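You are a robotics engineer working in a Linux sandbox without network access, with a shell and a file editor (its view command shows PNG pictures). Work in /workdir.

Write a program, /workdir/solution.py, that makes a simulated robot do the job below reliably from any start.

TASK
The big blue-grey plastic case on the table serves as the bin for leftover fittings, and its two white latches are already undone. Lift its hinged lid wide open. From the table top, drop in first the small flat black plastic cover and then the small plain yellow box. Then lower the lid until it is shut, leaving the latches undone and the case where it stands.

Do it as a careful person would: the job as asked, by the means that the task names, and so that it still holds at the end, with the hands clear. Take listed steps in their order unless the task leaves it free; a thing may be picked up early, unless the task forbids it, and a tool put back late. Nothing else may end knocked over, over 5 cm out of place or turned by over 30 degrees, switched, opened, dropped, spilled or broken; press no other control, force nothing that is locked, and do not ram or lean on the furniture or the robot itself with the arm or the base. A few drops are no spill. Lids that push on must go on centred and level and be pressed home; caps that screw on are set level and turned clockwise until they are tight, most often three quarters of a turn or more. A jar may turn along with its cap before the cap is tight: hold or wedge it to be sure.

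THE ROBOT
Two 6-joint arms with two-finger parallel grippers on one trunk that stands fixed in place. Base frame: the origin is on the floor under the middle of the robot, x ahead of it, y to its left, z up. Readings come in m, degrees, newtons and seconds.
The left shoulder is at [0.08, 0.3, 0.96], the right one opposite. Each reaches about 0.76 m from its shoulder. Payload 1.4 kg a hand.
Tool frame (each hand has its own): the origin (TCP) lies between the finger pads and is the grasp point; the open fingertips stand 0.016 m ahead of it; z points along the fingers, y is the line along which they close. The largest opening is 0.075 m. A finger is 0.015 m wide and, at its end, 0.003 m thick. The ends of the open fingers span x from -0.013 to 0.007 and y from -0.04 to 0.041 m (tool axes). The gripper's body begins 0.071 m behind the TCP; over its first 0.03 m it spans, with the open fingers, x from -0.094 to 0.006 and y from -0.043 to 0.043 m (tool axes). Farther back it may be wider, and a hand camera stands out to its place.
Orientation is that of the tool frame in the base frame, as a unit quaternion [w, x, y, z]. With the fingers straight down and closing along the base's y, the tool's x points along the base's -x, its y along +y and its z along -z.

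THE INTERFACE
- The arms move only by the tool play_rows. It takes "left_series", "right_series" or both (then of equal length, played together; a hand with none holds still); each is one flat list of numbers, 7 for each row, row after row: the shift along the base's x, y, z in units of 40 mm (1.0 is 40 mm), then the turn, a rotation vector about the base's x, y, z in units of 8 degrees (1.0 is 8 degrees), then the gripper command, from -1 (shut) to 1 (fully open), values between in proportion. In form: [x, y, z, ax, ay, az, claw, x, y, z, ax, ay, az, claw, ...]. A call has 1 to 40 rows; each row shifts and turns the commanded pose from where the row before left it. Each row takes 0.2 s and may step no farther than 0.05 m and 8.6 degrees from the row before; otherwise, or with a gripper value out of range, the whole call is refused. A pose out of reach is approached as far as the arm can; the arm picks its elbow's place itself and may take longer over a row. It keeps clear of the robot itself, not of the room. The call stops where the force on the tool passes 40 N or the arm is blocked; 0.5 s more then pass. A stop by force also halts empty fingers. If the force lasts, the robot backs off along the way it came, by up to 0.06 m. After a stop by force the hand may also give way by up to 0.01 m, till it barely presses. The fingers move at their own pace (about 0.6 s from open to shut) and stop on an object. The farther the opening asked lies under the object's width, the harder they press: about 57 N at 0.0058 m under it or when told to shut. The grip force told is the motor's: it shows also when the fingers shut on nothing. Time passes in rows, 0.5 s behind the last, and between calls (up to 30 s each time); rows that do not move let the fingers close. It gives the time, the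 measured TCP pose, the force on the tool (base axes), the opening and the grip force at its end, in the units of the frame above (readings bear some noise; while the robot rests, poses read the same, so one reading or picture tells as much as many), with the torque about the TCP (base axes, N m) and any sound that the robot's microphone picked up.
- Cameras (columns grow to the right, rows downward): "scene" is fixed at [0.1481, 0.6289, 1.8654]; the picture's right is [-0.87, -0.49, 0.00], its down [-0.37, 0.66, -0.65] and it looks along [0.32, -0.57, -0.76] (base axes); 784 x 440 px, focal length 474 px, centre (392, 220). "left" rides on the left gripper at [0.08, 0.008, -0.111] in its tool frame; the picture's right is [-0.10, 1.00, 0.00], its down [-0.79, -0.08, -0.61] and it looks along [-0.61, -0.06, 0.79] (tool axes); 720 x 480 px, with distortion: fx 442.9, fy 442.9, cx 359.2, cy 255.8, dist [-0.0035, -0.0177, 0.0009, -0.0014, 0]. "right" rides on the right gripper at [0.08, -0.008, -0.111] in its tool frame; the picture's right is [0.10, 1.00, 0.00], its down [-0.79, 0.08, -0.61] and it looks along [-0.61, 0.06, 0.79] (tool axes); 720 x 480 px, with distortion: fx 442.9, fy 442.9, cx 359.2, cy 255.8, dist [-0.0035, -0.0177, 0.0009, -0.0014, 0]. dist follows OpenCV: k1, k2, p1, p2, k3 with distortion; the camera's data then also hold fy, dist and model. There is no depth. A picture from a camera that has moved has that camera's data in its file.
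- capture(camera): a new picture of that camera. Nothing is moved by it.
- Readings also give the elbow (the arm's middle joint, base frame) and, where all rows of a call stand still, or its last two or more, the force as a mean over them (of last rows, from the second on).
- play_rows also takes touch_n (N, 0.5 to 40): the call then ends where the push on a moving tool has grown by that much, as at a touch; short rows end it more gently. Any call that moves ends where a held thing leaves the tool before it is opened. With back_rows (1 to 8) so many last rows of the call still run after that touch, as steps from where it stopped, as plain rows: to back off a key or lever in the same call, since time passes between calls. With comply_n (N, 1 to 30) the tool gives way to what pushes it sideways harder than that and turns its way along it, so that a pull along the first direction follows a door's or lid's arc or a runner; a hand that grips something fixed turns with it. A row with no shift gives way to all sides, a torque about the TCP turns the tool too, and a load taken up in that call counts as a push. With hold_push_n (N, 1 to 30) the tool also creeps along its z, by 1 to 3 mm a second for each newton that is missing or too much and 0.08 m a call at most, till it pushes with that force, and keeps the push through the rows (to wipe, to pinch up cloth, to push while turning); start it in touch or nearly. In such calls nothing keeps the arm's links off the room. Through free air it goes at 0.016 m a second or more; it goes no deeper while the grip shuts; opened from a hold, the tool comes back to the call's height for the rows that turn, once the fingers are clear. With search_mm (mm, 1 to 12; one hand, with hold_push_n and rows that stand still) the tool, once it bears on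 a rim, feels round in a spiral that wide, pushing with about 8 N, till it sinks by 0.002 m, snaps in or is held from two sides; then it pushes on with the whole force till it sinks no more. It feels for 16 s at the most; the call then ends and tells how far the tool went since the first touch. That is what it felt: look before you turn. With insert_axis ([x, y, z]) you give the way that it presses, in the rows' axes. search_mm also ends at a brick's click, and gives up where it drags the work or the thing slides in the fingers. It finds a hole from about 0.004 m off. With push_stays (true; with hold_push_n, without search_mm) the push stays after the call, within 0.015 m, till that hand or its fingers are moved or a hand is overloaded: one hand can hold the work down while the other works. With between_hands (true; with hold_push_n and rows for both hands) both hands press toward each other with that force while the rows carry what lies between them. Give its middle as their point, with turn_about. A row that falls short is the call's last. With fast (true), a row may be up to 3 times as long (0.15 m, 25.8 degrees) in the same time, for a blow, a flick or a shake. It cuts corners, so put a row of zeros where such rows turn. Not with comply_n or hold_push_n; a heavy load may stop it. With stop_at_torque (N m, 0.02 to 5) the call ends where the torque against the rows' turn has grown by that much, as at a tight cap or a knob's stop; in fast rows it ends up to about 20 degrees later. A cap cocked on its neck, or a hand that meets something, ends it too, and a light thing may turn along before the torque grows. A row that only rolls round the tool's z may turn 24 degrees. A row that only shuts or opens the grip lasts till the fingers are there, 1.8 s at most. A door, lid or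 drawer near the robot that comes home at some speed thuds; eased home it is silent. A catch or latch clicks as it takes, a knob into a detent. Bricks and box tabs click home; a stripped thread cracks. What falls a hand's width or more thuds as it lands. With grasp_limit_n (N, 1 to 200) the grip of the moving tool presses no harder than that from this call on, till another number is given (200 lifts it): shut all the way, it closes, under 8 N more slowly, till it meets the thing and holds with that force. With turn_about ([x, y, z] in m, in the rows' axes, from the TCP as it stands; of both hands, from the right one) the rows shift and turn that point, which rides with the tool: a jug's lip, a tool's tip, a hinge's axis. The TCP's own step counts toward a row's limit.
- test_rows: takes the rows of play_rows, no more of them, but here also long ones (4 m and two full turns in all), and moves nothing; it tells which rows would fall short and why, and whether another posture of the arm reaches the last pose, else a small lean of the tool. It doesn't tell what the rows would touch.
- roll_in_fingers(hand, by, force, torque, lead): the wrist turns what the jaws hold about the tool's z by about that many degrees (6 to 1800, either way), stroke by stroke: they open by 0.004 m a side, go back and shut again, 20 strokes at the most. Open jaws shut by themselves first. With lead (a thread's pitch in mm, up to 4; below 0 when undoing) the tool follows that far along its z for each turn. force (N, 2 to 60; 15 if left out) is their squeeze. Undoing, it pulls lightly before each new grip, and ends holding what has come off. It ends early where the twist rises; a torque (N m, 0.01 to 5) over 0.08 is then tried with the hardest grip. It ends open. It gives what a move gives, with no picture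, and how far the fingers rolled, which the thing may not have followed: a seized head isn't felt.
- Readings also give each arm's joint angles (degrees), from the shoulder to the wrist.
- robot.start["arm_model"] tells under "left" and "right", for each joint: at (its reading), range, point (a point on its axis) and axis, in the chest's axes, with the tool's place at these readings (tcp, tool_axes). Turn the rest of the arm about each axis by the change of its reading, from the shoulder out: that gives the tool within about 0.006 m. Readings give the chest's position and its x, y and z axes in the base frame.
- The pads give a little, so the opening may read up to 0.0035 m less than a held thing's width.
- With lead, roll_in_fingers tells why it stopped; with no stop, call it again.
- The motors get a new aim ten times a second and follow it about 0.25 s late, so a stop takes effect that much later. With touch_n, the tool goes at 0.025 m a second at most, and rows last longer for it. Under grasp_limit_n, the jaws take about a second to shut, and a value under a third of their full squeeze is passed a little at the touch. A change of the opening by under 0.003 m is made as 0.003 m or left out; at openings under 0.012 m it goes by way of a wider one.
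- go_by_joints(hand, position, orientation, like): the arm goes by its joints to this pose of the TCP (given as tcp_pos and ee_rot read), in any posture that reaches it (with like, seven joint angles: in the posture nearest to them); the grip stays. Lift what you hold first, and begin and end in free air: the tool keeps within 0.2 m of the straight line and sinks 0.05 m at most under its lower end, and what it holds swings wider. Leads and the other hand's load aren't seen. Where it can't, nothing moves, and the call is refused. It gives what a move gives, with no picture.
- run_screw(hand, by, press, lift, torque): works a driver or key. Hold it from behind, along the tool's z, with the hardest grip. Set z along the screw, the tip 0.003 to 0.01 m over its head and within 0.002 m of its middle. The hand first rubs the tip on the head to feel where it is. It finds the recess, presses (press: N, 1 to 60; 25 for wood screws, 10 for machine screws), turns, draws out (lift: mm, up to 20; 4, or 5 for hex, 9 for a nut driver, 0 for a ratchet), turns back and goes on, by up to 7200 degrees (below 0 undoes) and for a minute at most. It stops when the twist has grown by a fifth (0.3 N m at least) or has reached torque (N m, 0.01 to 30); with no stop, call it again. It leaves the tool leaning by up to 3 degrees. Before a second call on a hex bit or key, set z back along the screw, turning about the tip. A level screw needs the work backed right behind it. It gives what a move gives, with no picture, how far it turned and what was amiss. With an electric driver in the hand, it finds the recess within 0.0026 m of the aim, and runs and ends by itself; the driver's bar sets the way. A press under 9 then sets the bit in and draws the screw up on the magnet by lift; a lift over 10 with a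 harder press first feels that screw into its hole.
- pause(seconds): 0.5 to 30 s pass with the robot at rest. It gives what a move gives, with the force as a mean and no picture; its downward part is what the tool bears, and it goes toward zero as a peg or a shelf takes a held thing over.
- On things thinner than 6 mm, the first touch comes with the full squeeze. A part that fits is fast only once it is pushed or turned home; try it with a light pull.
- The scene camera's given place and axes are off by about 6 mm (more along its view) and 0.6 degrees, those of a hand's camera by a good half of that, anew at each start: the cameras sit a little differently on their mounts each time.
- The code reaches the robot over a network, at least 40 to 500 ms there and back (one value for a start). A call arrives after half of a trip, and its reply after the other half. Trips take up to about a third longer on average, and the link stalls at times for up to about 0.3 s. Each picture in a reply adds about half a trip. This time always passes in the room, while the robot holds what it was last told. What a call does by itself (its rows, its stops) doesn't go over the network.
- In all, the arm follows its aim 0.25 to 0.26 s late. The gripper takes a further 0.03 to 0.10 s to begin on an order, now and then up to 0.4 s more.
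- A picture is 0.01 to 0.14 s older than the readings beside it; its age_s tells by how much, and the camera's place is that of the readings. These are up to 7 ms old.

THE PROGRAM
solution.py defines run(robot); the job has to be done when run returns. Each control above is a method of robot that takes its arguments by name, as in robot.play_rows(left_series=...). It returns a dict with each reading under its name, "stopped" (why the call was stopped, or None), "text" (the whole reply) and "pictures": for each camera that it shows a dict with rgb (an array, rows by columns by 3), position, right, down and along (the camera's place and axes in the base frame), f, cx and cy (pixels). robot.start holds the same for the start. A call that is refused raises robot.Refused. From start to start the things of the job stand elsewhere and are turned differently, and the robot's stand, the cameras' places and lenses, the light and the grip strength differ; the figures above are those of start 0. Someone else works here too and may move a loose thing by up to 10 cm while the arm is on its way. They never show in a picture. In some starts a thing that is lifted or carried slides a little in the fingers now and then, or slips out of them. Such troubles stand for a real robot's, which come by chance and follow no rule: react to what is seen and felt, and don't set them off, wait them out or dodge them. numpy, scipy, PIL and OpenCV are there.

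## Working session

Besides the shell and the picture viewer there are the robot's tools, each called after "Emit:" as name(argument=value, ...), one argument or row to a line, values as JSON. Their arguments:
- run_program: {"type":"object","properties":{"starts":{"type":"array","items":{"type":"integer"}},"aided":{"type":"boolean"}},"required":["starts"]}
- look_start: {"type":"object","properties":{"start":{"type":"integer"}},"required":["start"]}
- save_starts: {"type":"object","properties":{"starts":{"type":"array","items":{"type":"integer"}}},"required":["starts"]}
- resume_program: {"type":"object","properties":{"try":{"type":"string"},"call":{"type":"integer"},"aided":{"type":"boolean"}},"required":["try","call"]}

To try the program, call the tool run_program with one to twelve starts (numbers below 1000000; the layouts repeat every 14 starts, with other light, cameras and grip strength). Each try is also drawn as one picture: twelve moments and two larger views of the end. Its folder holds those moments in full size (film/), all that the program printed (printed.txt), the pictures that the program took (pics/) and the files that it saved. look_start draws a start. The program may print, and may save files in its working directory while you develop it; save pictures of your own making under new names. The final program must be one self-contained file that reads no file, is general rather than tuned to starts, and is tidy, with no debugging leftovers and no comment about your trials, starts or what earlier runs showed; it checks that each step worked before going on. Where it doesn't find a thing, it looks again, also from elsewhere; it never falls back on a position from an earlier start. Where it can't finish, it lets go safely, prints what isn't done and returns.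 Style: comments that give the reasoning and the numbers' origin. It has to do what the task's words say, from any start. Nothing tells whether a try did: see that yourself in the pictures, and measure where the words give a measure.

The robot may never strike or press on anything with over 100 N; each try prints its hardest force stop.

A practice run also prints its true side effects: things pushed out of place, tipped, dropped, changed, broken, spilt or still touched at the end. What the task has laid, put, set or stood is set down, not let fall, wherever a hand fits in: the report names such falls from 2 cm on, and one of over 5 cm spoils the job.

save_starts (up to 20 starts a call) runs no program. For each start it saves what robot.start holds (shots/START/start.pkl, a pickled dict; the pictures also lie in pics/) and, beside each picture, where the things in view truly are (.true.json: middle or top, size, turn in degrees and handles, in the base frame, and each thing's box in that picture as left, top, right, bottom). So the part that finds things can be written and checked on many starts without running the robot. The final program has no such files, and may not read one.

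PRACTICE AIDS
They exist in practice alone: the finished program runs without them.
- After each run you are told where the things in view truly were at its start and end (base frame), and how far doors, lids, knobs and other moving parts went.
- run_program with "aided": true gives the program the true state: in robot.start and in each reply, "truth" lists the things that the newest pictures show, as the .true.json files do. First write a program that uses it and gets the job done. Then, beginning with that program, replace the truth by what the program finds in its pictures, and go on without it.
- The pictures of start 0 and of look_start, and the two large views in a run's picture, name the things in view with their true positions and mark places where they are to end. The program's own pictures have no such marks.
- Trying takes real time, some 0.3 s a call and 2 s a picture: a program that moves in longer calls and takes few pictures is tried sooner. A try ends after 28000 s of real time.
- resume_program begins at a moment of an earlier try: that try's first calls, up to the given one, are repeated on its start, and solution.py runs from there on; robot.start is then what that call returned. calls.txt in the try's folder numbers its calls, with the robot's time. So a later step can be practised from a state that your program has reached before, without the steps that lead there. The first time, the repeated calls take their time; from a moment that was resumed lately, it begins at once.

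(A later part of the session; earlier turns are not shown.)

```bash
    levels that are added keep the grain of dark parts small."""
    channels = np.log(cv2.GaussianBlur(rgb.astype(np.float32), (0, 0), 0.8) + 12).transpose(2, 0, 1)
    red, green, blue = channels
    tint = blue - red
    grey = (abs(tint) < 0.2) & (green > np.median(green))  # table, walls and floor show the cast
    bluish = np.clip(tint - (np.median(tint[grey]) if grey.any() else 0), -0.12, 0.3) / 0.25
    return {"blue": bluish,
            "dark blue": bluish - 0.6 * red,
            "yellow": np.clip(np.minimum(red, green) - blue - 0.2, 0, 0.8) / 0.8,
            "black": (channels.min(0) - 2 * channels.max(0)) / 0.6}  # dark and without colour


class View:
    """A picture without distortion. `free` marks where the robot does not hide the scene."""

    def __init__(self, picture, name, q):
        self.name, self.q = name, q
        axes = np.array([picture["right"], picture["down"], picture["along"]]).T
        self.pose = self.told = Pose(Rotation.from_matrix(axes).as_matrix(), picture["position"])
        self.focal = np.array([picture["f"], picture.get("fy", picture["f"])])
        self.centre = np.array([picture["cx"], picture["cy"]]) - 0.5  # arrays count pixel centres
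        rgb = np.asarray(picture["rgb"])
        if "dist" in picture:
            lens = np.r_[np.c_[np.diag(self.focal), self.centre], [Z]]
            maps = cv2.initUndistortRectifyMap(lens, np.array(picture["dist"], float), None, lens,
                                               rgb.shape[1::-1], cv2.CV_32FC1)
            rgb = cv2.remap(rgb, *maps, cv2.INTER_LINEAR, borderMode=cv2.BORDER_REPLICATE)
        self.maps = colour_maps(rgb)
        self.free = np.pad(np.ones(np.subtract(rgb.shape[:2], 2), np.float32), 1)

    def project(self, points):
        seen = self.pose.inv()(points)
        return seen[..., :2] / np.maximum(seen[..., 2:], 1e-3) * self.focal + self.centre

    def hide(self, points):
        """Mask the hull of these points, and 6 pixels round it."""
        if self.pose.inv()(points)[:, 2].max() > 0.02:
            hull = cv2.convexHull(np.clip(self.project(points), -5e3, 5e3).astype(np.int32))
            cv2.fillConvexPoly(self.free, hull, 0)
            cv2.polylines(self.free, [hull], True, 0, 12)

    def shows(self, pixels):
        return sample(self.free, pixels) > 0.99


def sample(image, pixels):
    return map_coordinates(image, [pixels[..., 1], pixels[..., 0]], order=1, mode="nearest")


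def ray_depths(boxes, eye, targets):
    """For each box, how far along each ray (1 is at its target) the ray enters it."""
    depths = []
    for b in boxes:
        start, way = b.pose.inv()(eye), (targets - eye) @ b.pose.rot + 1e-12
        half = b.half - 0.3 * b.radius  # a sharp box that reaches as far as the rounded edges do
        ends = np.array([(-half - start) / way, (half - start) / way])
        enter, leave = ends.min(0).max(-1), ends.max(0).min(-1)
        depths.append(np.where((0 < enter) & (enter < leave), enter, np.inf))
    return np.array(depths)


def outline(boxes, eye, spacing):
    """Points on the visible borders of the marked boxes, and the way to the marked side."""
    points, normals, owners = [], [], []
    for index, b in enumerate(boxes):
        seen_from, core = b.pose.inv()(eye), b.half - b.radius
        for along, signs in itertools.product(range(3), itertools.product((-1, 1), repeat=2)):
            across = [(along + 1) % 3, (along + 2) % 3]
            facing = signs * seen_from[across] > b.half[across]
            count = int(2 * core[along] / spacing + 0.5)
            if facing.sum() != 1 or not count:  # a border has just one of its two faces in view
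                continue
            edge = np.zeros((count, 3))
            edge[:, along] = np.linspace(-1, 1, 2 * count + 1)[1::2] * core[along]
            edge[:, across] = signs * core[across]
            out = np.cross(edge[0] - seen_from, np.eye(3)[along])
            out *= np.sign(out[across] @ signs) / np.linalg.norm(out)
            points += list(b.pose(edge + b.radius * out))
            normals += [b.pose.rot @ out] * count
            owners += [index] * count
    points, normals, owners = np.array(points), np.array(normals), np.array(owners)
    # Rays 2 mm to either side tell whether the border is in view, and whether the colour changes.
    marked = np.array([b.marked for b in boxes] + [False])
    background = [np.full(len(points), 1e9)]
    inner, outer = (np.r_[ray_depths(boxes, eye, points + side * normals), background]
                    for side in (-0.002, 0.002))
    keep = (inner.argmin(0) == owners) & (outer.min(0) > 0.9) & (marked[outer.argmin(0)] != marked[owners])
    return points[keep], (normals * np.where(marked[owners], -1, 1)[:, None])[keep]


# The bends of a shut finger's border as its own camera sees it, measured in the tool's axes.
FINGER_OUTLINE = 1e-3 * np.array([(5.5, 18.4, -36.1), (6.1, 7.3, -10.9), (5.3, 3.3, 16.5),
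                                  (7.1, -0.4, 11.9), (-4.2, -0.6, 11.9), (-34.1, -0.1, -26.9)])


def finger_outline(opening, eye, spacing):
    points, inward = [], []
    for side in (-1, 1):
        bends = (FINGER_OUTLINE + opening / 2 * Y) * (1, side, 1)
        for a, b in zip(bends, bends[1:]):
            count = max(3, int(np.linalg.norm(b - a) / spacing))
            normal = np.cross(b - a, a - eye)
            points += list(np.linspace(a, b, count + 2)[1:-1])
            inward += [normal * np.sign(normal @ (bends.mean(0) - a)) / np.linalg.norm(normal)] * count
    return np.array(points), np.array(inward)


def projected_outline(view, shape, pose, spacing):
    """A shape's border in this pose: its own points, their pixels, and the way in from each."""
    points, inward = shape(pose.inv()(view.pose.pos), spacing)
    ahead = (view.pose.inv() @ pose)(points)[:, 2] > 0.03
    points, inward = points[ahead], inward[ahead]
    pixels = view.project(pose(points))
    inward = view.project(pose(points + 1e-3 * inward)) - pixels
    return points, pixels, inward / (np.linalg.norm(inward, axis=1, keepdims=True) + 1e-9)


def find_edges(view, colour, pixels, inward, band):
    """Where the colour rises most within `band` pixels of each point, by how much, and if in view."""
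    offsets = np.arange(-band - 2, band + 2.1, 0.5)
    lines = pixels[:, None] + offsets[:, None] * inward[:, None]
    sideways = inward[:, None, ::-1] * (1.5, -1.5)
    profile = np.mean([sample(view.maps[colour], lines + k * sideways) for k in (-1, 0, 1)], 0)
    free = view.shows(lines)
    free = free[:, 8:] & free[:, :-8]  # the rise is taken over 4 pixels, the width of a soft edge
    rise, offsets = (profile[:, 8:] - profile[:, :-8]) * free, offsets[4:-4]
    peak = offsets[(rise * (1 - 0.3 * (offsets / band) ** 2)).argmax(1)]  # rather the nearer edge
    rise *= abs(offsets - peak[:, None]) <= 2
    strength = rise.max(1)
    crest = np.maximum(rise - 0.7 * strength[:, None], 1e-9)
    return crest @ offsets / crest.sum(1), strength, free[:, len(offsets) // 2]


# `matches` counts the border's points that lie on an edge, `share` is their part of those in view,
# and `weight` is the information (inverse covariance) that the picture gives about the pose.
Fit = namedtuple("Fit", "pose matches share weight")


def refine(view, colour, shape, pose, expected, spread, spacing):
    """Pull the outline onto the picture's edges by Gauss-Newton steps, in a narrowing band."""
    nudges, pull = np.diag([1e-4] * 3 + [1e-2] * 3), np.linalg.inv(spread)
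    for band in (12, 9, 7, 5, 3, 3):
        points, pixels, inward = projected_outline(view, shape, pose, spacing)
        if len(points) < 8:
            return Fit(pose, 0, 0, None)
        miss, strength, seen = find_edges(view, colour, pixels, inward, band)
        slopes = ((view.project(pose.moved(nudges)(points)) - pixels) * inward).sum(2).T / nudges.sum(1)
        step = np.zeros(6)
        for _ in range(4):
            # Rises under 0.08 are grain. A clear edge counts as good to 2.5 pixels, since its
            # neighbours err alike, and one far from the others' fit belongs to something else.
            trust = np.clip((strength - 0.08) / 0.25, 0, 1) / 2.5**2
            trust /= (1 + ((miss - slopes @ step) / (0.4 * band)) ** 2) ** 2
            weight = slopes.T * trust @ slopes
            step = np.linalg.solve(weight + pull, slopes.T @ (trust * miss) + pull @ pose.step_to(expected))
        pose = pose.moved(step)
    matches = int((seen & (strength > 0.15) & (abs(miss - slopes @ step) < 2)).sum())
    return Fit(pose, matches, matches / max(seen.sum(), 1), weight)


def fit_outline(view, colour, shape, expected, spread, spacing, tries=5):
    """The pose near `expected` (covariance `spread`) in which the shape best explains the picture.

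    Refining only reaches 12 pixels, so it also begins from the best of many random poses."""
    points, _, inward = projected_outline(view, shape, expected, 2 * spacing)
    guesses = [expected]
    if len(points):
        steps = np.random.default_rng(0).multivariate_normal(np.zeros(6), 1.5 * spread, 4000)
        pixels = view.project(expected.moved(steps)(points))
        soft = cv2.GaussianBlur(view.maps[colour], (0, 0), 3)
        inside, outside = pixels + 7 * inward, pixels - 7 * inward
        rise = np.minimum(sample(soft, inside) - sample(soft, outside), 1)
        score = (rise * view.shows(inside) * view.shows(outside)).sum(1)
        for _ in range(tries):
            best = score.argmax()
            guesses.append(expected.moved(steps[best]))
            score[np.linalg.norm(pixels - pixels[best], axis=2).mean(1) < 8] = -np.inf
    fits = [refine(view, colour, shape, guess, expected, spread, spacing) for guess in guesses]
    best = max(fits, key=lambda fit: fit.matches)
    return refine(view, colour, shape, best.pose, expected, spread, spacing)


# A grid over all that the arms reach in front of the robot.
GRID = 0.005
GRID_X, GRID_Y = np.meshgrid(np.arange(0.15, 1.0, GRID), np.arange(-0.55, 0.65, GRID))


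def from_above(view, colour, height):
    """A colour map as it would look from straight above if all of it lay at this height."""
    points = shift(GRID_X, GRID_Y, height).pos
    pixels = view.project(points)
    return points, sample(view.maps[colour], pixels), view.shows(pixels)


def spot_case(view):
    """A first guess of the case's pose: the blue patch of its size with the least blue round it."""
    points, blue, free = from_above(view, "blue", TABLE + 0.1)
    blue = np.where(free, np.clip(2 * blue - 1, -1, 1), 0).astype(np.float32)
    cells = shift(*np.meshgrid(*[np.arange(-60, 61) * GRID] * 2), 0).pos
    guesses = []
    for yaw in range(0, 180, 5):
        beyond = (abs(turn(Z, -yaw)(cells)) - case_body()[0].half).max(-1)
        pattern = np.select([beyond <= 0, beyond <= 0.04], [1, -1]).astype(np.float32)
        score = cv2.filter2D(blue, -1, pattern, borderType=cv2.BORDER_CONSTANT)
        middle = points.reshape(-1, 3)[score.argmax()] * (1, 1, 0) + TABLE * Z
        faces_robot = turn(Z, yaw)(Y) @ (middle - BASES["right"]) > 0  # else its tab is out of reach
        guesses.append((score.max(), shift(*middle) @ turn(Z, yaw if faces_robot else yaw - 180)))
    return max(guesses, key=lambda guess: guess[0])[1]


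def contrasts(view, thing, poses, half):
    """For boxes in these poses: how well the thing's colour ends at their borders (1 at best)."""
    middle = view.project(poses.pos)[..., None, :]
    arms = (view.project(poses(np.diag(half))) - view.project(poses(-np.diag(half)))) / 2
    # A small box shows as a hexagon: two sides run along each axis, set off by the other two.
    crossed = arms[..., None, 0] * arms[..., None, :, 1] - arms[..., None, 1] * arms[..., None, :, 0]
    sides = np.sign(crossed) @ arms
    rim = np.concatenate([sign * sides + part * arms for sign in (-1, 1) for part in (-0.6, 0, 0.6)], -2)
    inside, outside = middle + 0.75 * rim, middle + 1.25 * rim
    rise = sample(view.maps[thing.colour], inside) - sample(view.maps[thing.colour], outside)
    rise = np.minimum(rise / thing.contrast, 1) * view.shows(inside) * view.shows(outside)
    length = np.tile(np.linalg.norm(arms, axis=-1), 6)
    return (rise * length).sum(-1) / length.sum(-1)


# A thing in full view scores SURE even if its shadow spoils one long side, a third of its border.
# Half of the border is worth another look.
Sighting = namedtuple("Sighting", "score box")
LIKELY, SURE = 0.55, 0.7


def spot_thing(view, thing, scenery):
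    """The best match for the thing at rest on the table, or None if nothing looks like it."""
    guesses = []
    for half in map(np.array, thing.rests):
        points, shade, free = from_above(view, thing.colour, TABLE + half[2])
        points = points[free & (shade - cv2.blur(shade, (21, 21)) > 0.25)]  # stands out within 10 cm
        points = points[(ray_depths(scenery, view.pose.pos, points).min(0) > 1)
                        & (distances(scenery, points) > half[1])
                        & (np.linalg.norm(points - view.pose.pos, axis=1) < 0.45)]
        if not len(points):
            continue
        index, yaw = combinations(range(len(points)), range(0, 180, 15))
        poses = Pose(pos=points[index]) @ turn(Z, yaw)
        score = contrasts(view, thing, poses, half)
        for _ in range(3):
            best = score.argmax()
            if score[best] > LIKELY:
                guesses.append(Sighting(score[best], Box(poses[best], half, thing.radius, True)))
            score[np.linalg.norm(poses.pos - poses.pos[best], axis=1) < 0.04] = 0
    guesses.sort(key=lambda guess: -guess.score)
    sightings = [examine(view, thing, guess.box, 0.006) for guess in guesses[:5]]
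    return max((seen for seen in sightings if seen.score > LIKELY), key=lambda seen: seen.score, default=None)


def examine(view, thing, guess, doubt):
    """Fit the thing's outline near a guess. The score counts matched edge and contrast alike."""
    shape = partial(outline, [guess._replace(pose=Pose())])
    spread = np.diag([doubt, doubt, 0.004, 0.7, 0.7, 12]) ** 2  # height and tilt: the camera's error
    fit = fit_outline(view, thing.colour, shape, guess.pose, spread, 0.003)
    matched = fit.matches / max(len(projected_outline(view, shape, fit.pose, 0.003)[0]), 1)
    level = Pose(pos=fit.pose.pos) @ turn(Z, yaw_of(fit.pose))
    return Sighting((matched + contrasts(view, thing, fit.pose, guess.half)) / 2, guess._replace(pose=level))


def same_place(a, b):
    """Whether two sightings can be of one box at rest; each is good to about 5 mm and 3 degrees."""
    step = a.pose.step_to(b.pose)
    return (a.half == b.half).all() and np.linalg.norm(step[:3]) < 0.02 and abs((step[5] + 90) % 180 - 90) < 12


# ---------------------------------------------------------------- what is where

class Estimate:
    """A Kalman filter over the case's place and the errors of the cameras' mounts and the joints."""

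    CASE = slice(0, 3)  # x, y and yaw
    MOUNT = {"scene": slice(3, 9), "left": slice(9, 15), "right": slice(15, 21)}
    JOINTS = {"left": slice(21, 27), "right": slice(27, 33)}

    def __init__(self):
        # The case's doubt is that of spot_case. The mounts' errors are the given ones, and those
        # of the joints add up to the given 2 to 6 degrees at the hand.
        scene_camera, hand_camera = [0.006] * 3 + [0.6] * 3, [0.0022] * 3 + [0.35] * 3
        joints = [1, 1.5, 1.5, 2.5, 2.5, 2.5]
        self.sigma = np.array([0.025, 0.025, 4] + scene_camera + 2 * hand_camera + 2 * joints)
        self.state, self.spread = np.zeros(len(self.sigma)), np.diag(self.sigma**2)

    def case(self, state=None):
        x, y, yaw = (self.state if state is None else state)[self.CASE]
        return shift(x, y, TABLE) @ turn(Z, yaw)

    def offsets(self, hand):
        """What to add to an arm's readings to get its true joint angles."""
        return self.state[self.JOINTS[hand]]

    def guess_case(self, pose):
        self.state[self.CASE] = *pose.pos[:2], yaw_of(pose)
        self.spread[self.CASE] = self.spread[:, self.CASE] = 0
        self.loosen(self.CASE, self.sigma[self.CASE])

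    def loosen(self, part, sigmas):
        self.spread[part, part] += np.diag(sigmas) ** 2

    def loosen_case(self):
        """Working the lid may nudge the case by a few millimetres."""
        self.loosen(self.CASE, [0.003, 0.003, 0.8])

    def camera(self, view, state):
        """Where the camera truly was for this view, going by this state."""
        pose = view.told @ Pose().moved(state[self.MOUNT[view.name]])
        if view.name in self.JOINTS:
            true = forward(view.name, view.q + state[self.JOINTS[view.name]])
            pose = true @ forward(view.name, view.q).inv() @ pose
        return pose

    def correct(self, view):
        view.pose = self.camera(view, self.state)

    def learn(self, view, colour, shapes, where, spacing, least_share):
        """Fit each shape near the pose where(state), and correct the state by the one that fits best.

        Returns that shape's key, or None if none of them fits."""
        self.correct(view)
        expected = where(self.state)

        def apparent(state):
            return expected.step_to(view.pose @ self.camera(view, state).inv() @ where(state))

        slopes = np.array([apparent(self.state + n) / n.sum() for n in np.diag(self.sigma / 100)]).T
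        spread = slopes @ self.spread @ slopes.T + np.diag([0.001] * 3 + [0.15] * 3) ** 2  # model error
        tries = 5 if len(shapes) == 1 else 1
        fits = {key: fit_outline(view, colour, shape, expected, spread, spacing, tries)
                for key, shape in shapes.items()}
        scores = {key: fit.matches * fit.share for key, fit in fits.items()}
        best = median_low(key for key in scores if scores[key] >= 0.96 * max(scores.values()))
        fit = fits[best]
        if fit.matches < 40 or fit.share < least_share:
            return None
        gain = self.spread @ slopes.T @ np.linalg.inv(spread)
        remaining = np.linalg.inv(np.linalg.inv(spread) + fit.weight)
        self.state += gain @ expected.step_to(fit.pose)
        self.spread -= gain @ (spread - remaining) @ gain.T
        self.correct(view)
        return best

    def see_fingers(self, view, opening):
        """The fingers in a hand's own picture tell how its camera sits; False if they don't fit."""
        def tool(state):
            return forward(view.name, view.q + state[self.JOINTS[view.name]])

        shapes = {opening: partial(finger_outline, opening)}
        return self.learn(view, "black", shapes, tool, 0.003, 0.55) is not None

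    def see_case(self, view, lid_angles):
        """The one of these lid angles at which the view shows the case, or None."""
        if view.name in self.JOINTS:
            self.loosen(self.JOINTS[view.name], [0.2] * 6)  # their errors change with the posture
        self.loosen(self.CASE, [0.0005, 0.0005, 0.1])
        spacing = 7 * np.linalg.norm(self.case().pos - view.pose.pos) / view.focal[0]  # 7 pixels
        shapes = {angle: partial(outline, case_body() + case_lid(angle)) for angle in lid_angles}
        # Seen at a glancing angle the lid mirrors the wall and is only darker than it, not bluer.
        # Shadows are darker too, so darkness is the second choice and has to fit better.
        for colour, least_share in (("blue", 0.55), ("dark blue", 0.7)):
            angle = self.learn(view, colour, shapes, self.case, spacing, least_share)
            if angle is not None:
                return angle
        return None
E
cat > src/c_plan.py <<'E'


# ---------------------------------------------------------------- planning

OTHER = {"left": "right", "right": "left"}
# A waiting arm is folded up and turned outward, clear of the table's things and the other arm.
PARKED = {"left": np.array([35, -15, 85, 80, 0, 0]), "right": np.array([-35, -15, 85, 80, 0, 0])}
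TRAVEL = 0.13    # the hand's lowest point goes this high over the table: 3 cm over the case's rim
SLACK = 0.026    # opening beyond a thing's width: each side allows for twice the error of a look
RELEASE = 0.016  # opening beyond its width to let go
PINCH = np.array([-0.003, 0, 0.008])  # the middle of the pads' front half, in the tool's axes


def clearance(hand, q, points, obstacles):
    """The least distance from the obstacles of these points of the tool and of the 9 cm thick arm."""
    ends = link_ends(hand, q)
    links = np.concatenate(np.linspace(ends[..., 1:-1, :], ends[..., 2:, :], 7), -2)
    return np.minimum(distances(obstacles, forward(hand, q)(points)).min(-1),
                      distances(obstacles, links).min(-1) - 0.045)


def between(start, end, step):
    """Joint angles on the way from start to end, so many degrees apart at most."""
    return np.linspace(start, end, int(abs(end - start).max() / step) + 2)[1:]


def straight(start, end):
    """Poses on the straight way from start to end, 1 cm and 3 degrees apart at most."""
    step = start.step_to(end)
    count = int(max(np.linalg.norm(step[:3]) / 0.01, np.linalg.norm(step[3:]) / 3)) + 1
    return start.moved(np.linspace(0 * step, step, count + 1)[1:])


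def route(hand, start, end, points, obstacles):
    """Joint angles to pass on a free way from start to end: direct, or round by one more place.

    It keeps about 2 cm clear, twice the tool's lag, or as clear as its two ends are."""
    wanted = min(0.02, *clearance(hand, np.array([start, end]), points, obstacles)) - 0.003
    if clearance(hand, between(start, end, 2), points, obstacles).min() >= wanted:
        return [end]
    rng, count = np.random.default_rng(0), 3000
    vias = (start + (end - start) * rng.uniform(0, 1, (count, 1))
            + rng.normal(0, 1, (count, 6)) * rng.uniform(3, 30, (count, 1)))
    vias = vias[joint_room(vias) > 0]
    vias = vias[clearance(hand, vias, points, obstacles) >= wanted]
    detour = np.linalg.norm(vias - start, axis=1) + np.linalg.norm(vias - end, axis=1)
    for via in vias[detour.argsort()]:
        path = np.r_[between(start, via, 2), between(via, end, 2)]
        if clearance(hand, path, points, obstacles).min() >= wanted:
            return [via, end]
    raise Trouble(f"there is no free way for the {hand} arm")


def raised(hand, q, points):
    """The arm swung up about its shoulder alone, until these points are at the height of travel."""
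    for _ in range(3):
        tool = forward(hand, q)
        lacking = np.maximum(TABLE + TRAVEL - tool(points)[..., 2].min(-1), 0)
        reach = np.linalg.norm((tool.pos - BASES[hand])[..., :2], axis=-1)
        q = q - np.degrees(lacking / reach)[..., None] * np.eye(6)[1]
    return q


def way_out(hand, poses, back, points):
    """Joint angles from each pose back along the fingers (three), then up to travel (four more)."""
    near = [inverse(hand, poses @ shift(0, 0, -part * back)) for part in (0, 0.5, 1)]
    return np.stack(near + list(np.linspace(near[-1], raised(hand, near[-1], points), 5)[1:]), -2)


def tightness(hand, ways, points, obstacles):
    """A cost in metres for ways within 22 mm of an obstacle or 5 degrees of a joint's limit.

    It is over 1 for those that cannot be taken: within 5 mm, or beyond a limit."""
    room = joint_room(ways).min(-1)
    points = np.broadcast_to(points, (len(ways), *points.shape[-2:]))
    free, near = np.zeros(len(ways)), room > -5
    free[near] = clearance(hand, ways[near], points[near, None], obstacles).min(-1)
    return 2 * np.maximum(0.022 - free, 0) + 0.002 * np.maximum(5 - room, 0) + (free < 0.005) + (room < 0)


def best_plan(plan, low, high, count):
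    """Random search in a box of parameters, each round nearer to the best of the round before.

    `plan` gives arrays with one entry for each set of parameters; the first holds the costs."""
    rng = np.random.default_rng(0)
    choices = rng.uniform(low, high, (count, len(low)))
    for scale in (0.12, 0.08, 0.05, 0.03):
        elite = choices[plan(choices)[0].argsort()[:6]]
        nearby = np.repeat(elite, 25, 0) + scale * np.subtract(high, low) * rng.normal(size=(150, len(low)))
        choices = np.clip(np.r_[elite, nearby], low, high)
    results = plan(choices)
    return [each[results[0].argmin()] for each in results]


def wrist_turns(hand, targets, lean, side, roll):
    """Tool orientations by the wrist's own three turns, for an arm that points at the targets."""
    x, y, _ = np.moveaxis(targets - BASES[hand], -1, 0)
    return pointing(np.degrees(np.arctan2(y, x)), lean, 0) @ turn(X, side) @ turn(Z, roll)


def viewpoint(hand, target, scenery, unlike, rng):
    """A cost and joint angles from which the hand's camera sees the target.

    Best is a steep view with a straight wrist, 30 degrees or more from a camera at `unlike`.
    A little chance in the cost makes a second look differ from the first."""
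    lean, side, roll, distance = rng.uniform((0, -40, -90, 0.24), (60, 40, 90, 0.32), (1500, 4)).T
    tools = wrist_turns(hand, target, lean, side, roll)
    sight = (tools @ turn(Y, -22))(Z)  # into the middle of the picture's part above the fingers
    eyes = target - distance[:, None] * sight
    q = inverse(hand, Pose(tools.rot, eyes - tools(CAMERA)))
    obstacles = scenery + [CLUTTER] + arm_boxes(OTHER[hand], PARKED[OTHER[hand]])
    fine = (joint_room(q) > 3) & (clearance(hand, q, hand_points(OPENING), obstacles) > 0.02)
    hidden = sum(ray_depths(scenery, target + 0.03 * aside, eyes).min(0) < 1 for aside in (X, Y, -X, -Y))
    cost = abs(angle_between(sight, -Z) - 20) + 0.1 * (abs(side) + abs(roll)) + 20 * hidden
    if unlike is not None:
        cost += 3 * np.maximum(30 - angle_between(sight, target - unlike), 0)
    cost = np.where(fine, cost + rng.uniform(0, 10, len(cost)), np.inf)
    return cost.min(), q[cost.argmin()]


def angle_between(ways, other):
    return np.degrees(np.arctan2(np.linalg.norm(np.cross(ways, other), axis=-1), ways @ other))


# `held` is the thing's box in the tool's axes, and `way` leads from the pose out and up.
Grasp = namedtuple("Grasp", "cost hand pose opening width held way")
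Spot = namedtuple("Spot", "cost way")


def scrapes_table(poses, points):
    """Whether any part of the hand but the fingers' ends comes within 12 mm of the table."""
    return poses(points[points[:, 2] < -0.03])[..., 2].min(-1) < TABLE + 0.012


def pinch(hand, resting, yaw, obstacles):
    """This hand's best grasp across one pair of sides of a box on the table."""
    length, width, height = 2 * abs(turn(Z, yaw)(resting.half))
    points = hand_points(width + SLACK)
    top_part = max(height / 2 - 0.028, 0)  # a tall box is taken 28 mm under its top

    def plan(choices):
        tilt, side, twist, along = choices.T
        poses = (resting.pose @ turn(Z, yaw) @ shift(along, 0, top_part)
                 @ turn(Z, twist) @ turn(X, side) @ pointing(0, tilt, 0) @ shift(*-PINCH))
        poses = shift(0, 0, np.maximum(TABLE + 0.002 - poses(points)[..., 2].min(-1), 0)) @ poses
        held = poses.inv() @ resting.pose
        load = surface(resting._replace(pose=held))
        back = np.minimum(FINGERTIP + 0.015 - load[..., 2].min(-1), 0.06)  # 15 mm clear of the box
        loaded = np.concatenate([np.broadcast_to(points, (len(load), *points.shape)), load], 1)
        ways = way_out(hand, poses, back, loaded)
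        cost = tightness(hand, ways, loaded, obstacles) + scrapes_table(poses, points)
        # A tilt about the line of closing does little harm; a skew or off-centre grip does more.
        return cost + abs(choices) @ (0.0003, 0.003, 0.001, 0.6), poses, held, ways

    limits = np.array([60, 8, 12, max(length / 2 - 0.016, 0)])
    cost, pose, held, way = best_plan(plan, -limits, limits, 600)
    return Grasp(cost, hand, pose, width + SLACK, width, resting._replace(pose=held), way)


def grasps(hand, resting, obstacles):
    """All the ways in which this hand can pinch a box on the table."""
    found = [pinch(hand, resting, yaw, obstacles) for yaw in (0, 90, 180, 270)
             if 2 * abs(turn(Z, yaw)(resting.half))[1] + SLACK <= OPENING]
    return [grasp for grasp in found if grasp.cost < 1]


def best_pull(resting, on_table, obstacles):
    """The short shift along the table that leaves the most room for a hand over the box, or None.

    The table's edges run along the base's axes, so the rectangle round the middles of what
    stands on it is table for certain; the box's middle stays in that."""
    heading, length = combinations(range(0, 360, 15), (0.035, 0.07))
    pulls = length[:, None] * turn(Z, heading)(X)
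    ends = resting.pose.pos + pulls
    safe = (abs(ends - np.clip(ends, np.min(on_table, 0), np.max(on_table, 0)))[:, :2] < 0.003).all(1)
    safe &= distances(obstacles, surface(resting) + pulls[:, None]).min(1) > 0.005
    room = distances(obstacles, ends + 0.07 * Z)  # where the gripper's body would be
    return pulls[np.where(safe, room, -1).argmax()] if safe.any() else None


def touch(hand, resting, pull, obstacles):
    """This hand's best way to set its shut fingertips on a box's top and draw it along."""
    top, points = resting.pose(resting.half * Z), hand_points(0)

    def plan(choices):
        poses = Pose(wrist_turns(hand, top, *choices.T).rot, top) @ shift(0, 0, -FINGERTIP)
        ways = [way_out(hand, shift(*part * pull) @ poses, 0.06, points) for part in (0, 0.5, 1)]
        cost = tightness(hand, np.concatenate(ways, 1), points, obstacles) + scrapes_table(poses, points)
        return cost + abs(choices) @ (0.0003, 0.0006, 0.0001), poses, ways[0]

    cost, pose, way = best_plan(plan, (-10, -40, -90), (55, 40, 90), 400)
    return Grasp(cost, hand, pose, 0, 0, None, way)


def spot_in_case(grasp, case, obstacles):
    """Where in the case to let go of a box held like this, so that it has the least way to fall."""
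    hand, held = grasp.hand, grasp.held
    points = np.vstack([hand_points(grasp.width + RELEASE), surface(held)])

    def plan(choices):
        x, y, lean, side, roll, gap = choices.T
        targets = case(np.c_[x, y, 0 * x])
        tools = Pose(wrist_turns(hand, targets, lean, side, roll).rot, targets)
        tools = shift(0, 0, TABLE + CONTENTS + 0.003 + gap - tools(points)[..., 2].min(-1)) @ tools
        ways = way_out(hand, tools, 0.035, points)
        fall = tools(held.pose.pos)[:, 2] - TABLE - CONTENTS - held.half.min()
        lies_on_finger = abs(tools(Y) - tools.pos)[:, 2] > 0.6  # it slides off a pad over 53 degrees
        return fall + lies_on_finger + tightness(hand, ways, points, obstacles), ways

    # The tool stays about 5 cm inside the walls.
    return Spot(*best_plan(plan, (-0.14, -0.09, -10, -55, -115, 0), (0.14, 0.09, 65, 55, 115, 0.06), 2000))
E
cat > src/d_arm.py <<'E'


# ---------------------------------------------------------------- moving

class Stopped(Trouble):
    """A move ended before its last row."""


class Arm:
    """One arm. `told` and `q` are as read, `aim` is the commanded pose and `grip` the opening asked.

    `pace` is in metres a row, and a row takes 0.2 s."""

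    def __init__(self, robot, estimate, hand):
        self.robot, self.estimate, self.hand = robot, estimate, hand
        self.read(robot.start)
        self.aim, self.grip = self.told, OPENING

    def read(self, reply):
        w, *xyz = reply[self.hand + "_ee_rot"]
        self.told = Pose(Rotation.from_quat([*xyz, w]).as_matrix(), reply[self.hand + "_tcp_pos"])
        self.q = inverse(self.hand, self.told)
        self.opening = reply[self.hand + "_width"]

    def angles(self):
        """The true joint angles, as far as they are known."""
        return self.q + self.estimate.offsets(self.hand)

    def pose(self):
        return forward(self.hand, self.angles())

    def play(self, readings, pace=0.045, **options):
        """Send the motors through these joint readings. Rows count in 40 mm and 8 degrees, 40 a call."""
        rows, turn_pace = [], min(8, 400 * pace)
        for q in readings:
            step = self.aim.step_to(forward(self.hand, q))
            self.aim = self.aim.moved(step)
            count = int(max(np.linalg.norm(step[:3]) / pace, np.linalg.norm(step[3:]) / turn_pace)) + 1
            rows += [[*step[:3] / count / 0.04, *step[3:] / count / 8, 2 * self.grip / OPENING - 1]] * count
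        for first in range(0, len(rows), 40):
            series = np.ravel(rows[first:first + 40]).tolist()
            reply = self.robot.play_rows(**{self.hand + "_series": series}, **options)
            self.read(reply)
            if reply["stopped"] or "out of reach" in reply["text"]:
                self.aim = self.told  # as the robot has it after a stop
                raise Stopped(f"the {self.hand} arm was stopped: {reply['stopped'] or 'out of reach'}")

    def set_grip(self, opening, **options):
        self.grip = np.clip(opening, 0, OPENING)
        self.play([inverse(self.hand, self.aim)] * 3, **options)

    def follow(self, path, **options):
        """Move through these true joint angles, using up the limits' margin if need be."""
        if joint_room(np.array(path)).min() < -4:
            raise Trouble(f"the {self.hand} arm cannot reach where it has to")
        self.play(np.array(path) - self.estimate.offsets(self.hand), **options)

    def swing(self, stops, step=5, **options):
        """Move to each of these joint angles in turn, with all joints in step."""
        stops = [self.angles(), *stops]
        self.follow(np.concatenate([between(a, b, step) for a, b in zip(stops, stops[1:])]), **options)

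    def slide(self, goal, **options):
        """Move the tool along a straight line."""
        self.follow(inverse(self.hand, straight(self.pose(), goal)), **options)

    def settle(self, goal, tolerance=0.0015):
        """Friction and weight leave each joint short of its aim: ask for what is missing on top."""
        for _ in range(4):
            if np.linalg.norm(self.pose().pos - goal.pos) < tolerance:
                break
            self.play([inverse(self.hand, self.aim) + inverse(self.hand, goal) - self.angles()], pace=0.01)
E
cat > src/e_job.py <<'E'


# ---------------------------------------------------------------- the job

# The two holds on the lid, as tool poses in the case's frame; `out` draws the hand back from it.
# Their headings and leans are those that keep the wrists inside their limits all the way.
def hook(angle, out=0.0):
    """The open right hand, with the tip of its lower finger 1 cm under the tab."""
    tip = lid_pose(angle)((-0.015, -0.151 - out, 0.108))
    return Pose(pos=tip) @ pointing(85, 76, 90) @ shift(0.001, OPENING / 2, -FINGERTIP)


def over_tab(angle):
    """The same finger on top of the lid, 2 cm behind its front edge."""
    return shift(0, 0.03, 0.022) @ hook(angle)


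def cage(angle, out=0.0):
    """The left hand, with one finger over and one under the lid's left edge, 22 cm from the hinge."""
    return lid_pose(angle) @ shift(-0.1665 - out, -0.072, 0.114) @ pointing(5, 90, 90)


HANDOVER = 24    # the gap beside the left hand is then 9 cm, enough for its lower finger and body
DIP = 2.1        # the hook goes in this much under the lid's angle: 11 mm under the tab
WIDE_OPEN = 88   # from here on the lid stands by itself
ANY_ANGLE = (*range(0, WIDE_OPEN, 10), *range(WIDE_OPEN, LID_STOP + 1, 2))
NEARLY_SHUT = (0, 1, 2, 4, 7, 10, 15, 20)
SQUEEZE = 12     # newtons: many times either thing's weight, and no harm to a light box

# Tool poses in the case's frame from which each hand's camera sees most of the case.
OVERVIEW = {"left": shift(-0.26, -0.05, 0.22) @ pointing(0, 40, 0),
            "right": shift(0.03, -0.42, 0.19) @ pointing(80, 25, 0)}
# Joint angles from which it sees the table ahead, from high above anything on it.
LOOKOUT = {"left": np.array([-15, -15, 70, 65, 0, 0]), "right": np.array([35, -15, 70, 65, 0, 0])}
# Places in the case's frame to look at for a thing: before the case first, then all round it
# as far as the arms reach. A look covers about 10 cm to each side.
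SEARCH = [(0.03, -0.29), (-0.05, -0.23), (0.15, -0.25), (-0.03, -0.38), (-0.15, -0.28), (0.27, -0.2),
          (0.12, -0.35), (-0.26, -0.12), (0.29, -0.05), (-0.27, 0.05)]


class Job:
    def __init__(self, robot):
        self.robot, self.estimate = robot, Estimate()
        self.arms = {hand: Arm(robot, self.estimate, hand) for hand in BASES}
        self.left, self.right = self.arms["left"], self.arms["right"]
        self.case = self.estimate.case
        self.lid = 0                 # its angle
        self.calibrated = {"scene"}  # cameras whose mounts need no look at the fingers any more
        self.on_table = {}           # each thing's box, as last seen
        self.in_case = []            # the room that the things take up in the case
        self.holding = None          # the grasp on the thing that is being carried
        self.rng = np.random.default_rng(0)

    # ---- seeing

    def picture(self, name):
        """A new view from this camera, with the robot's own parts masked."""
        at_rest = self.robot.pause(seconds=0.5)  # pictures are a little older than their readings
        for arm in self.arms.values():
            arm.read(at_rest)
        own = self.arms.get(name)
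        view = View(self.robot.capture(camera=name)["pictures"][name], name, own and own.q)
        if name not in self.calibrated and self.estimate.see_fingers(view, own.opening):
            self.calibrated.add(name)
        self.estimate.correct(view)
        for arm in self.arms.values():
            for part in arm_parts(arm.hand, arm.angles(), arm.opening, arm is own):
                view.hide(part)
        return view

    def sees_case(self, view, lid_angles=None):
        """Whether the view shows the case with its lid at one of these angles; if so, note which."""
        angle = self.estimate.see_case(view, [self.lid] if lid_angles is None else lid_angles)
        if angle is not None:
            self.lid = angle
        return angle is not None

    def look_at(self, target, hands=BASES, unlike=None):
        """A view of this point from whichever of these hands sees it best, or None if none can."""
        options = {hand: viewpoint(hand, target, self.scenery(), unlike, self.rng) for hand in hands}
        hand = min(options, key=lambda hand: options[hand][0])
        if options[hand][0] == np.inf:
            return None
        arm = self.take_turn(hand)
        arm.grip = OPENING
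        self.go(arm, options[hand][1])
        return self.picture(hand)

    def survey(self, arm, lid_angles=None):
        """See the case with this hand's camera, from other places if need be."""
        self.go_by_case(arm, OVERVIEW[arm.hand])
        if self.sees_case(self.picture(arm.hand), lid_angles):
            return
        for x in (-0.12, 0, -0.19):  # along its front edge
            view = self.look_at(self.case()((x, -0.14, 0.11)), [arm.hand])
            if view and self.sees_case(view, lid_angles):
                return
        raise Trouble(f"the {arm.hand} hand's camera does not make out the case")

    def find_case(self):
        for arm in self.arms.values():
            if arm.pose().pos[2] < TABLE + 0.1:  # up first, so as not to sweep over the table
                arm.slide(shift(0, 0, 0.1) @ arm.pose())
            arm.swing([PARKED[arm.hand]])
        for name in ("scene", "right", "left"):
            if name in self.arms:
                self.arms[name].swing([LOOKOUT[name]])
            view = self.picture(name)
            if name in self.arms:
                self.arms[name].swing([PARKED[name]])
            self.estimate.guess_case(spot_case(view))
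            if self.sees_case(view):
                return
        raise Trouble("the case is not to be seen")

    def measure_lid(self):
        """Find how far the lid is open, with both hands away from it."""
        self.estimate.loosen_case()
        self.park(self.left)
        self.park(self.right)
        if not self.sees_case(self.picture("scene"), ANY_ANGLE):
            self.survey(self.left, ANY_ANGLE)

    # ---- getting about

    def scenery(self):
        return placed(self.case(), open_case(self.lid))

    def around(self, thing):
        """What a hand has to keep clear of when it reaches for this thing."""
        return self.scenery() + [b for other, b in self.on_table.items() if other != thing]

    def go(self, arm, goal, load=(), **options):
        """Swing to these joint angles, above all that may stand on the table and clear of the case."""
        points = np.vstack([hand_points(max(arm.opening, arm.grip)), *load])
        other = self.arms[OTHER[arm.hand]]
        obstacles = self.scenery() + [CLUTTER] + arm_boxes(other.hand, other.q)
        arm.swing(route(arm.hand, arm.angles(), goal, points, obstacles), **options)

    def go_by_case(self, arm, pose):
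        arm.grip = OPENING
        self.go(arm, inverse(arm.hand, self.case() @ pose))

    def lift(self, arm, points, obstacles):
        """Rise to the height of travel: directly if that is free, else back along the fingers first."""
        ways = [way_out(arm.hand, arm.pose(), back, points) for back in (0, 0.03, 0.06)]
        costs = tightness(arm.hand, np.array(ways), points, obstacles) + (0, 0.005, 0.01)
        arm.swing(ways[costs.argmin()][1:], 3, pace=0.025)

    def park(self, arm):
        if abs(arm.angles() - PARKED[arm.hand]).max() > 10:
            self.go(arm, PARKED[arm.hand])

    def take_turn(self, hand):
        """One arm works over the table at a time."""
        self.park(self.arms[OTHER[hand]])
        return self.arms[hand]

    # ---- the lid

    def lead(self, arm, hold, start, end, pace):
        """Move a hand along the lid's arc, in steps of 2 degrees."""
        angles = np.linspace(start, end, int(abs(end - start) / 2) + 2)[1:]
        arm.follow(inverse(arm.hand, self.case() @ hold(angles)), pace=pace)

    def angle_at(self, arm, hold):
        """The lid angle that this hand stands at, or None if it is over 3 cm from that hold's arc."""
        angles = np.arange(-5, LID_STOP + 5, 0.2)
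        gaps = np.linalg.norm((self.case() @ hold(angles)).pos - arm.pose().pos, axis=1)
        return angles[gaps.argmin()] if gaps.min() < 0.03 else None

    def hook_angle(self):
        """The angle of a lid that rests on the right hand's lower fingertip."""
        _, y, z = (self.case().inv() @ self.right.pose())((0, -OPENING / 2, FINGERTIP)) - HINGE
        return np.degrees(np.arctan2(z, -y)) - 1.3  # the tab's underside is 7 mm over the hinge

    def approach_tab(self, lid_angles):
        """Bring the right hand before the tab, with two looks on the way; False if both fail."""
        self.go_by_case(self.right, hook(max(self.lid, 8), 0.1))
        seen = False
        for above, out in ((1, 0.075), (-1.5, 0.035)):
            self.right.slide(self.case() @ hook(self.lid + above, out))
            seen |= self.sees_case(self.picture("right"), lid_angles)
        return seen

    def lift_by_tab(self):
        """Put the hook under the tab and lift the lid to the handover. Returns the angle asked.

        The soft arm trails what is asked by about 1 degree for each newton that the lid takes."""
        asked = self.lid - DIP
        self.right.slide(self.case() @ hook(asked), pace=0.01)
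        self.right.settle(self.case() @ hook(asked))
        while (missing := HANDOVER - self.hook_angle()) > 1:
            if asked - self.hook_angle() > 25:
                raise Trouble("the lid does not give way")
            step = min(missing, 8)
            self.lead(self.right, hook, asked, asked + step, 0.01)
            asked += step
        return asked

    def lower_by_tab(self, start):
        """Ease the lid home, lower the hook until it is free of the tab, and draw it out."""
        self.lead(self.right, hook, start, min(start, 6), 0.01)
        self.lead(self.right, hook, min(start, 6), -DIP, 0.005)
        self.right.settle(self.case() @ hook(-DIP), 0.003)
        self.right.slide(self.case() @ hook(-1.5, 0.04), pace=0.015)
        self.right.slide(self.case() @ hook(4, 0.09))
        self.lid = 0

    def unhook(self, start, lid):
        """Take the hook from under a lid that the left hand has taken over at this angle."""
        self.lead(self.right, hook, start, lid - 4, 0.01)
        self.right.slide(self.case() @ hook(lid - 4, 0.08))

    def enter_cage(self):
        """Put the left fingers round the lid's edge; False if a light pinch does not find it there.

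        The edge is about 25 mm thick. With play between the fingers, the hinge alone guides it."""
        self.left.slide(self.case() @ cage(self.lid), pace=0.015)
        self.left.set_grip(0, grasp_limit_n=5)
        found = 0.014 < self.left.opening < 0.036
        self.left.set_grip(0.042)
        if not found:
            self.leave_cage(self.lid)
        return found

    def leave_cage(self, angle):
        self.left.set_grip(OPENING)
        self.left.slide(self.case() @ cage(angle, 0.09))

    def swing_open(self):
        """Lead the lid in the left hand to just short of its stop, and leave it standing."""
        self.lead(self.left, cage, self.lid, LID_STOP - 1, 0.015)
        self.lid = LID_STOP - 1
        self.leave_cage(self.lid)

    def take_shut_lid(self):
        """Lift the lid by its tab and hand it over to the left hand; False if that fails."""
        self.survey(self.right)
        self.survey(self.left)
        self.go_by_case(self.left, cage(HANDOVER, 0.08))
        self.sees_case(self.picture("left"))
        if not self.approach_tab([self.lid]):
            return False
        asked = self.lift_by_tab()
        self.lid = self.hook_angle()
        self.sees_case(self.picture("left"), [0, *self.lid + np.arange(-6, 5, 2)])
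        if self.lid == 0 or not self.enter_cage():
            self.lower_by_tab(asked)
            return False
        handover, self.lid = self.lid, self.lid + 10  # off the hook, yet under its upper finger
        self.lead(self.left, cage, handover, self.lid, 0.01)
        self.unhook(asked, handover)
        return True

    def take_open_lid(self):
        """Take a lid that stands open into the left hand; False if that fails."""
        self.park(self.right)
        self.survey(self.left)
        self.lid = min(self.lid, LID_STOP - 3)
        self.go_by_case(self.left, cage(self.lid, 0.08))
        return self.enter_cage()

    def open_lid(self):
        for _ in range(3):
            if self.take_shut_lid() if self.lid < HANDOVER else self.take_open_lid():
                self.swing_open()
            self.measure_lid()
            if self.lid >= WIDE_OPEN:
                return
        raise Trouble("the lid does not stay open")

    def lower_lid(self):
        """Lower the lid with the left hand, take it over by its tab and ease it home."""
        self.survey(self.right)
        if not self.take_open_lid():
            return
        self.lead(self.left, cage, self.lid, HANDOVER, 0.015)
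        self.left.set_grip(OPENING)
        self.lid = HANDOVER - 6  # it sinks with the lower finger
        self.estimate.loosen_case()
        self.approach_tab(self.lid + np.arange(-3, 4))  # unseen will do: there is room under it now
        asked = self.lift_by_tab()
        self.leave_cage(HANDOVER)
        self.lower_by_tab(asked)

    def press_lid(self):
        """Press down a lid that its weight does not shut; asking 10 degrees too far gives 10 N."""
        self.go_by_case(self.right, over_tab(self.lid + 12))
        self.lead(self.right, over_tab, self.lid + 12, -10, 0.01)
        self.lead(self.right, over_tab, -10, 12, 0.02)

    def shut_lid(self):
        for _ in range(4):
            if self.lid > HANDOVER + 10:
                self.lower_lid()
            elif self.lid > 0:
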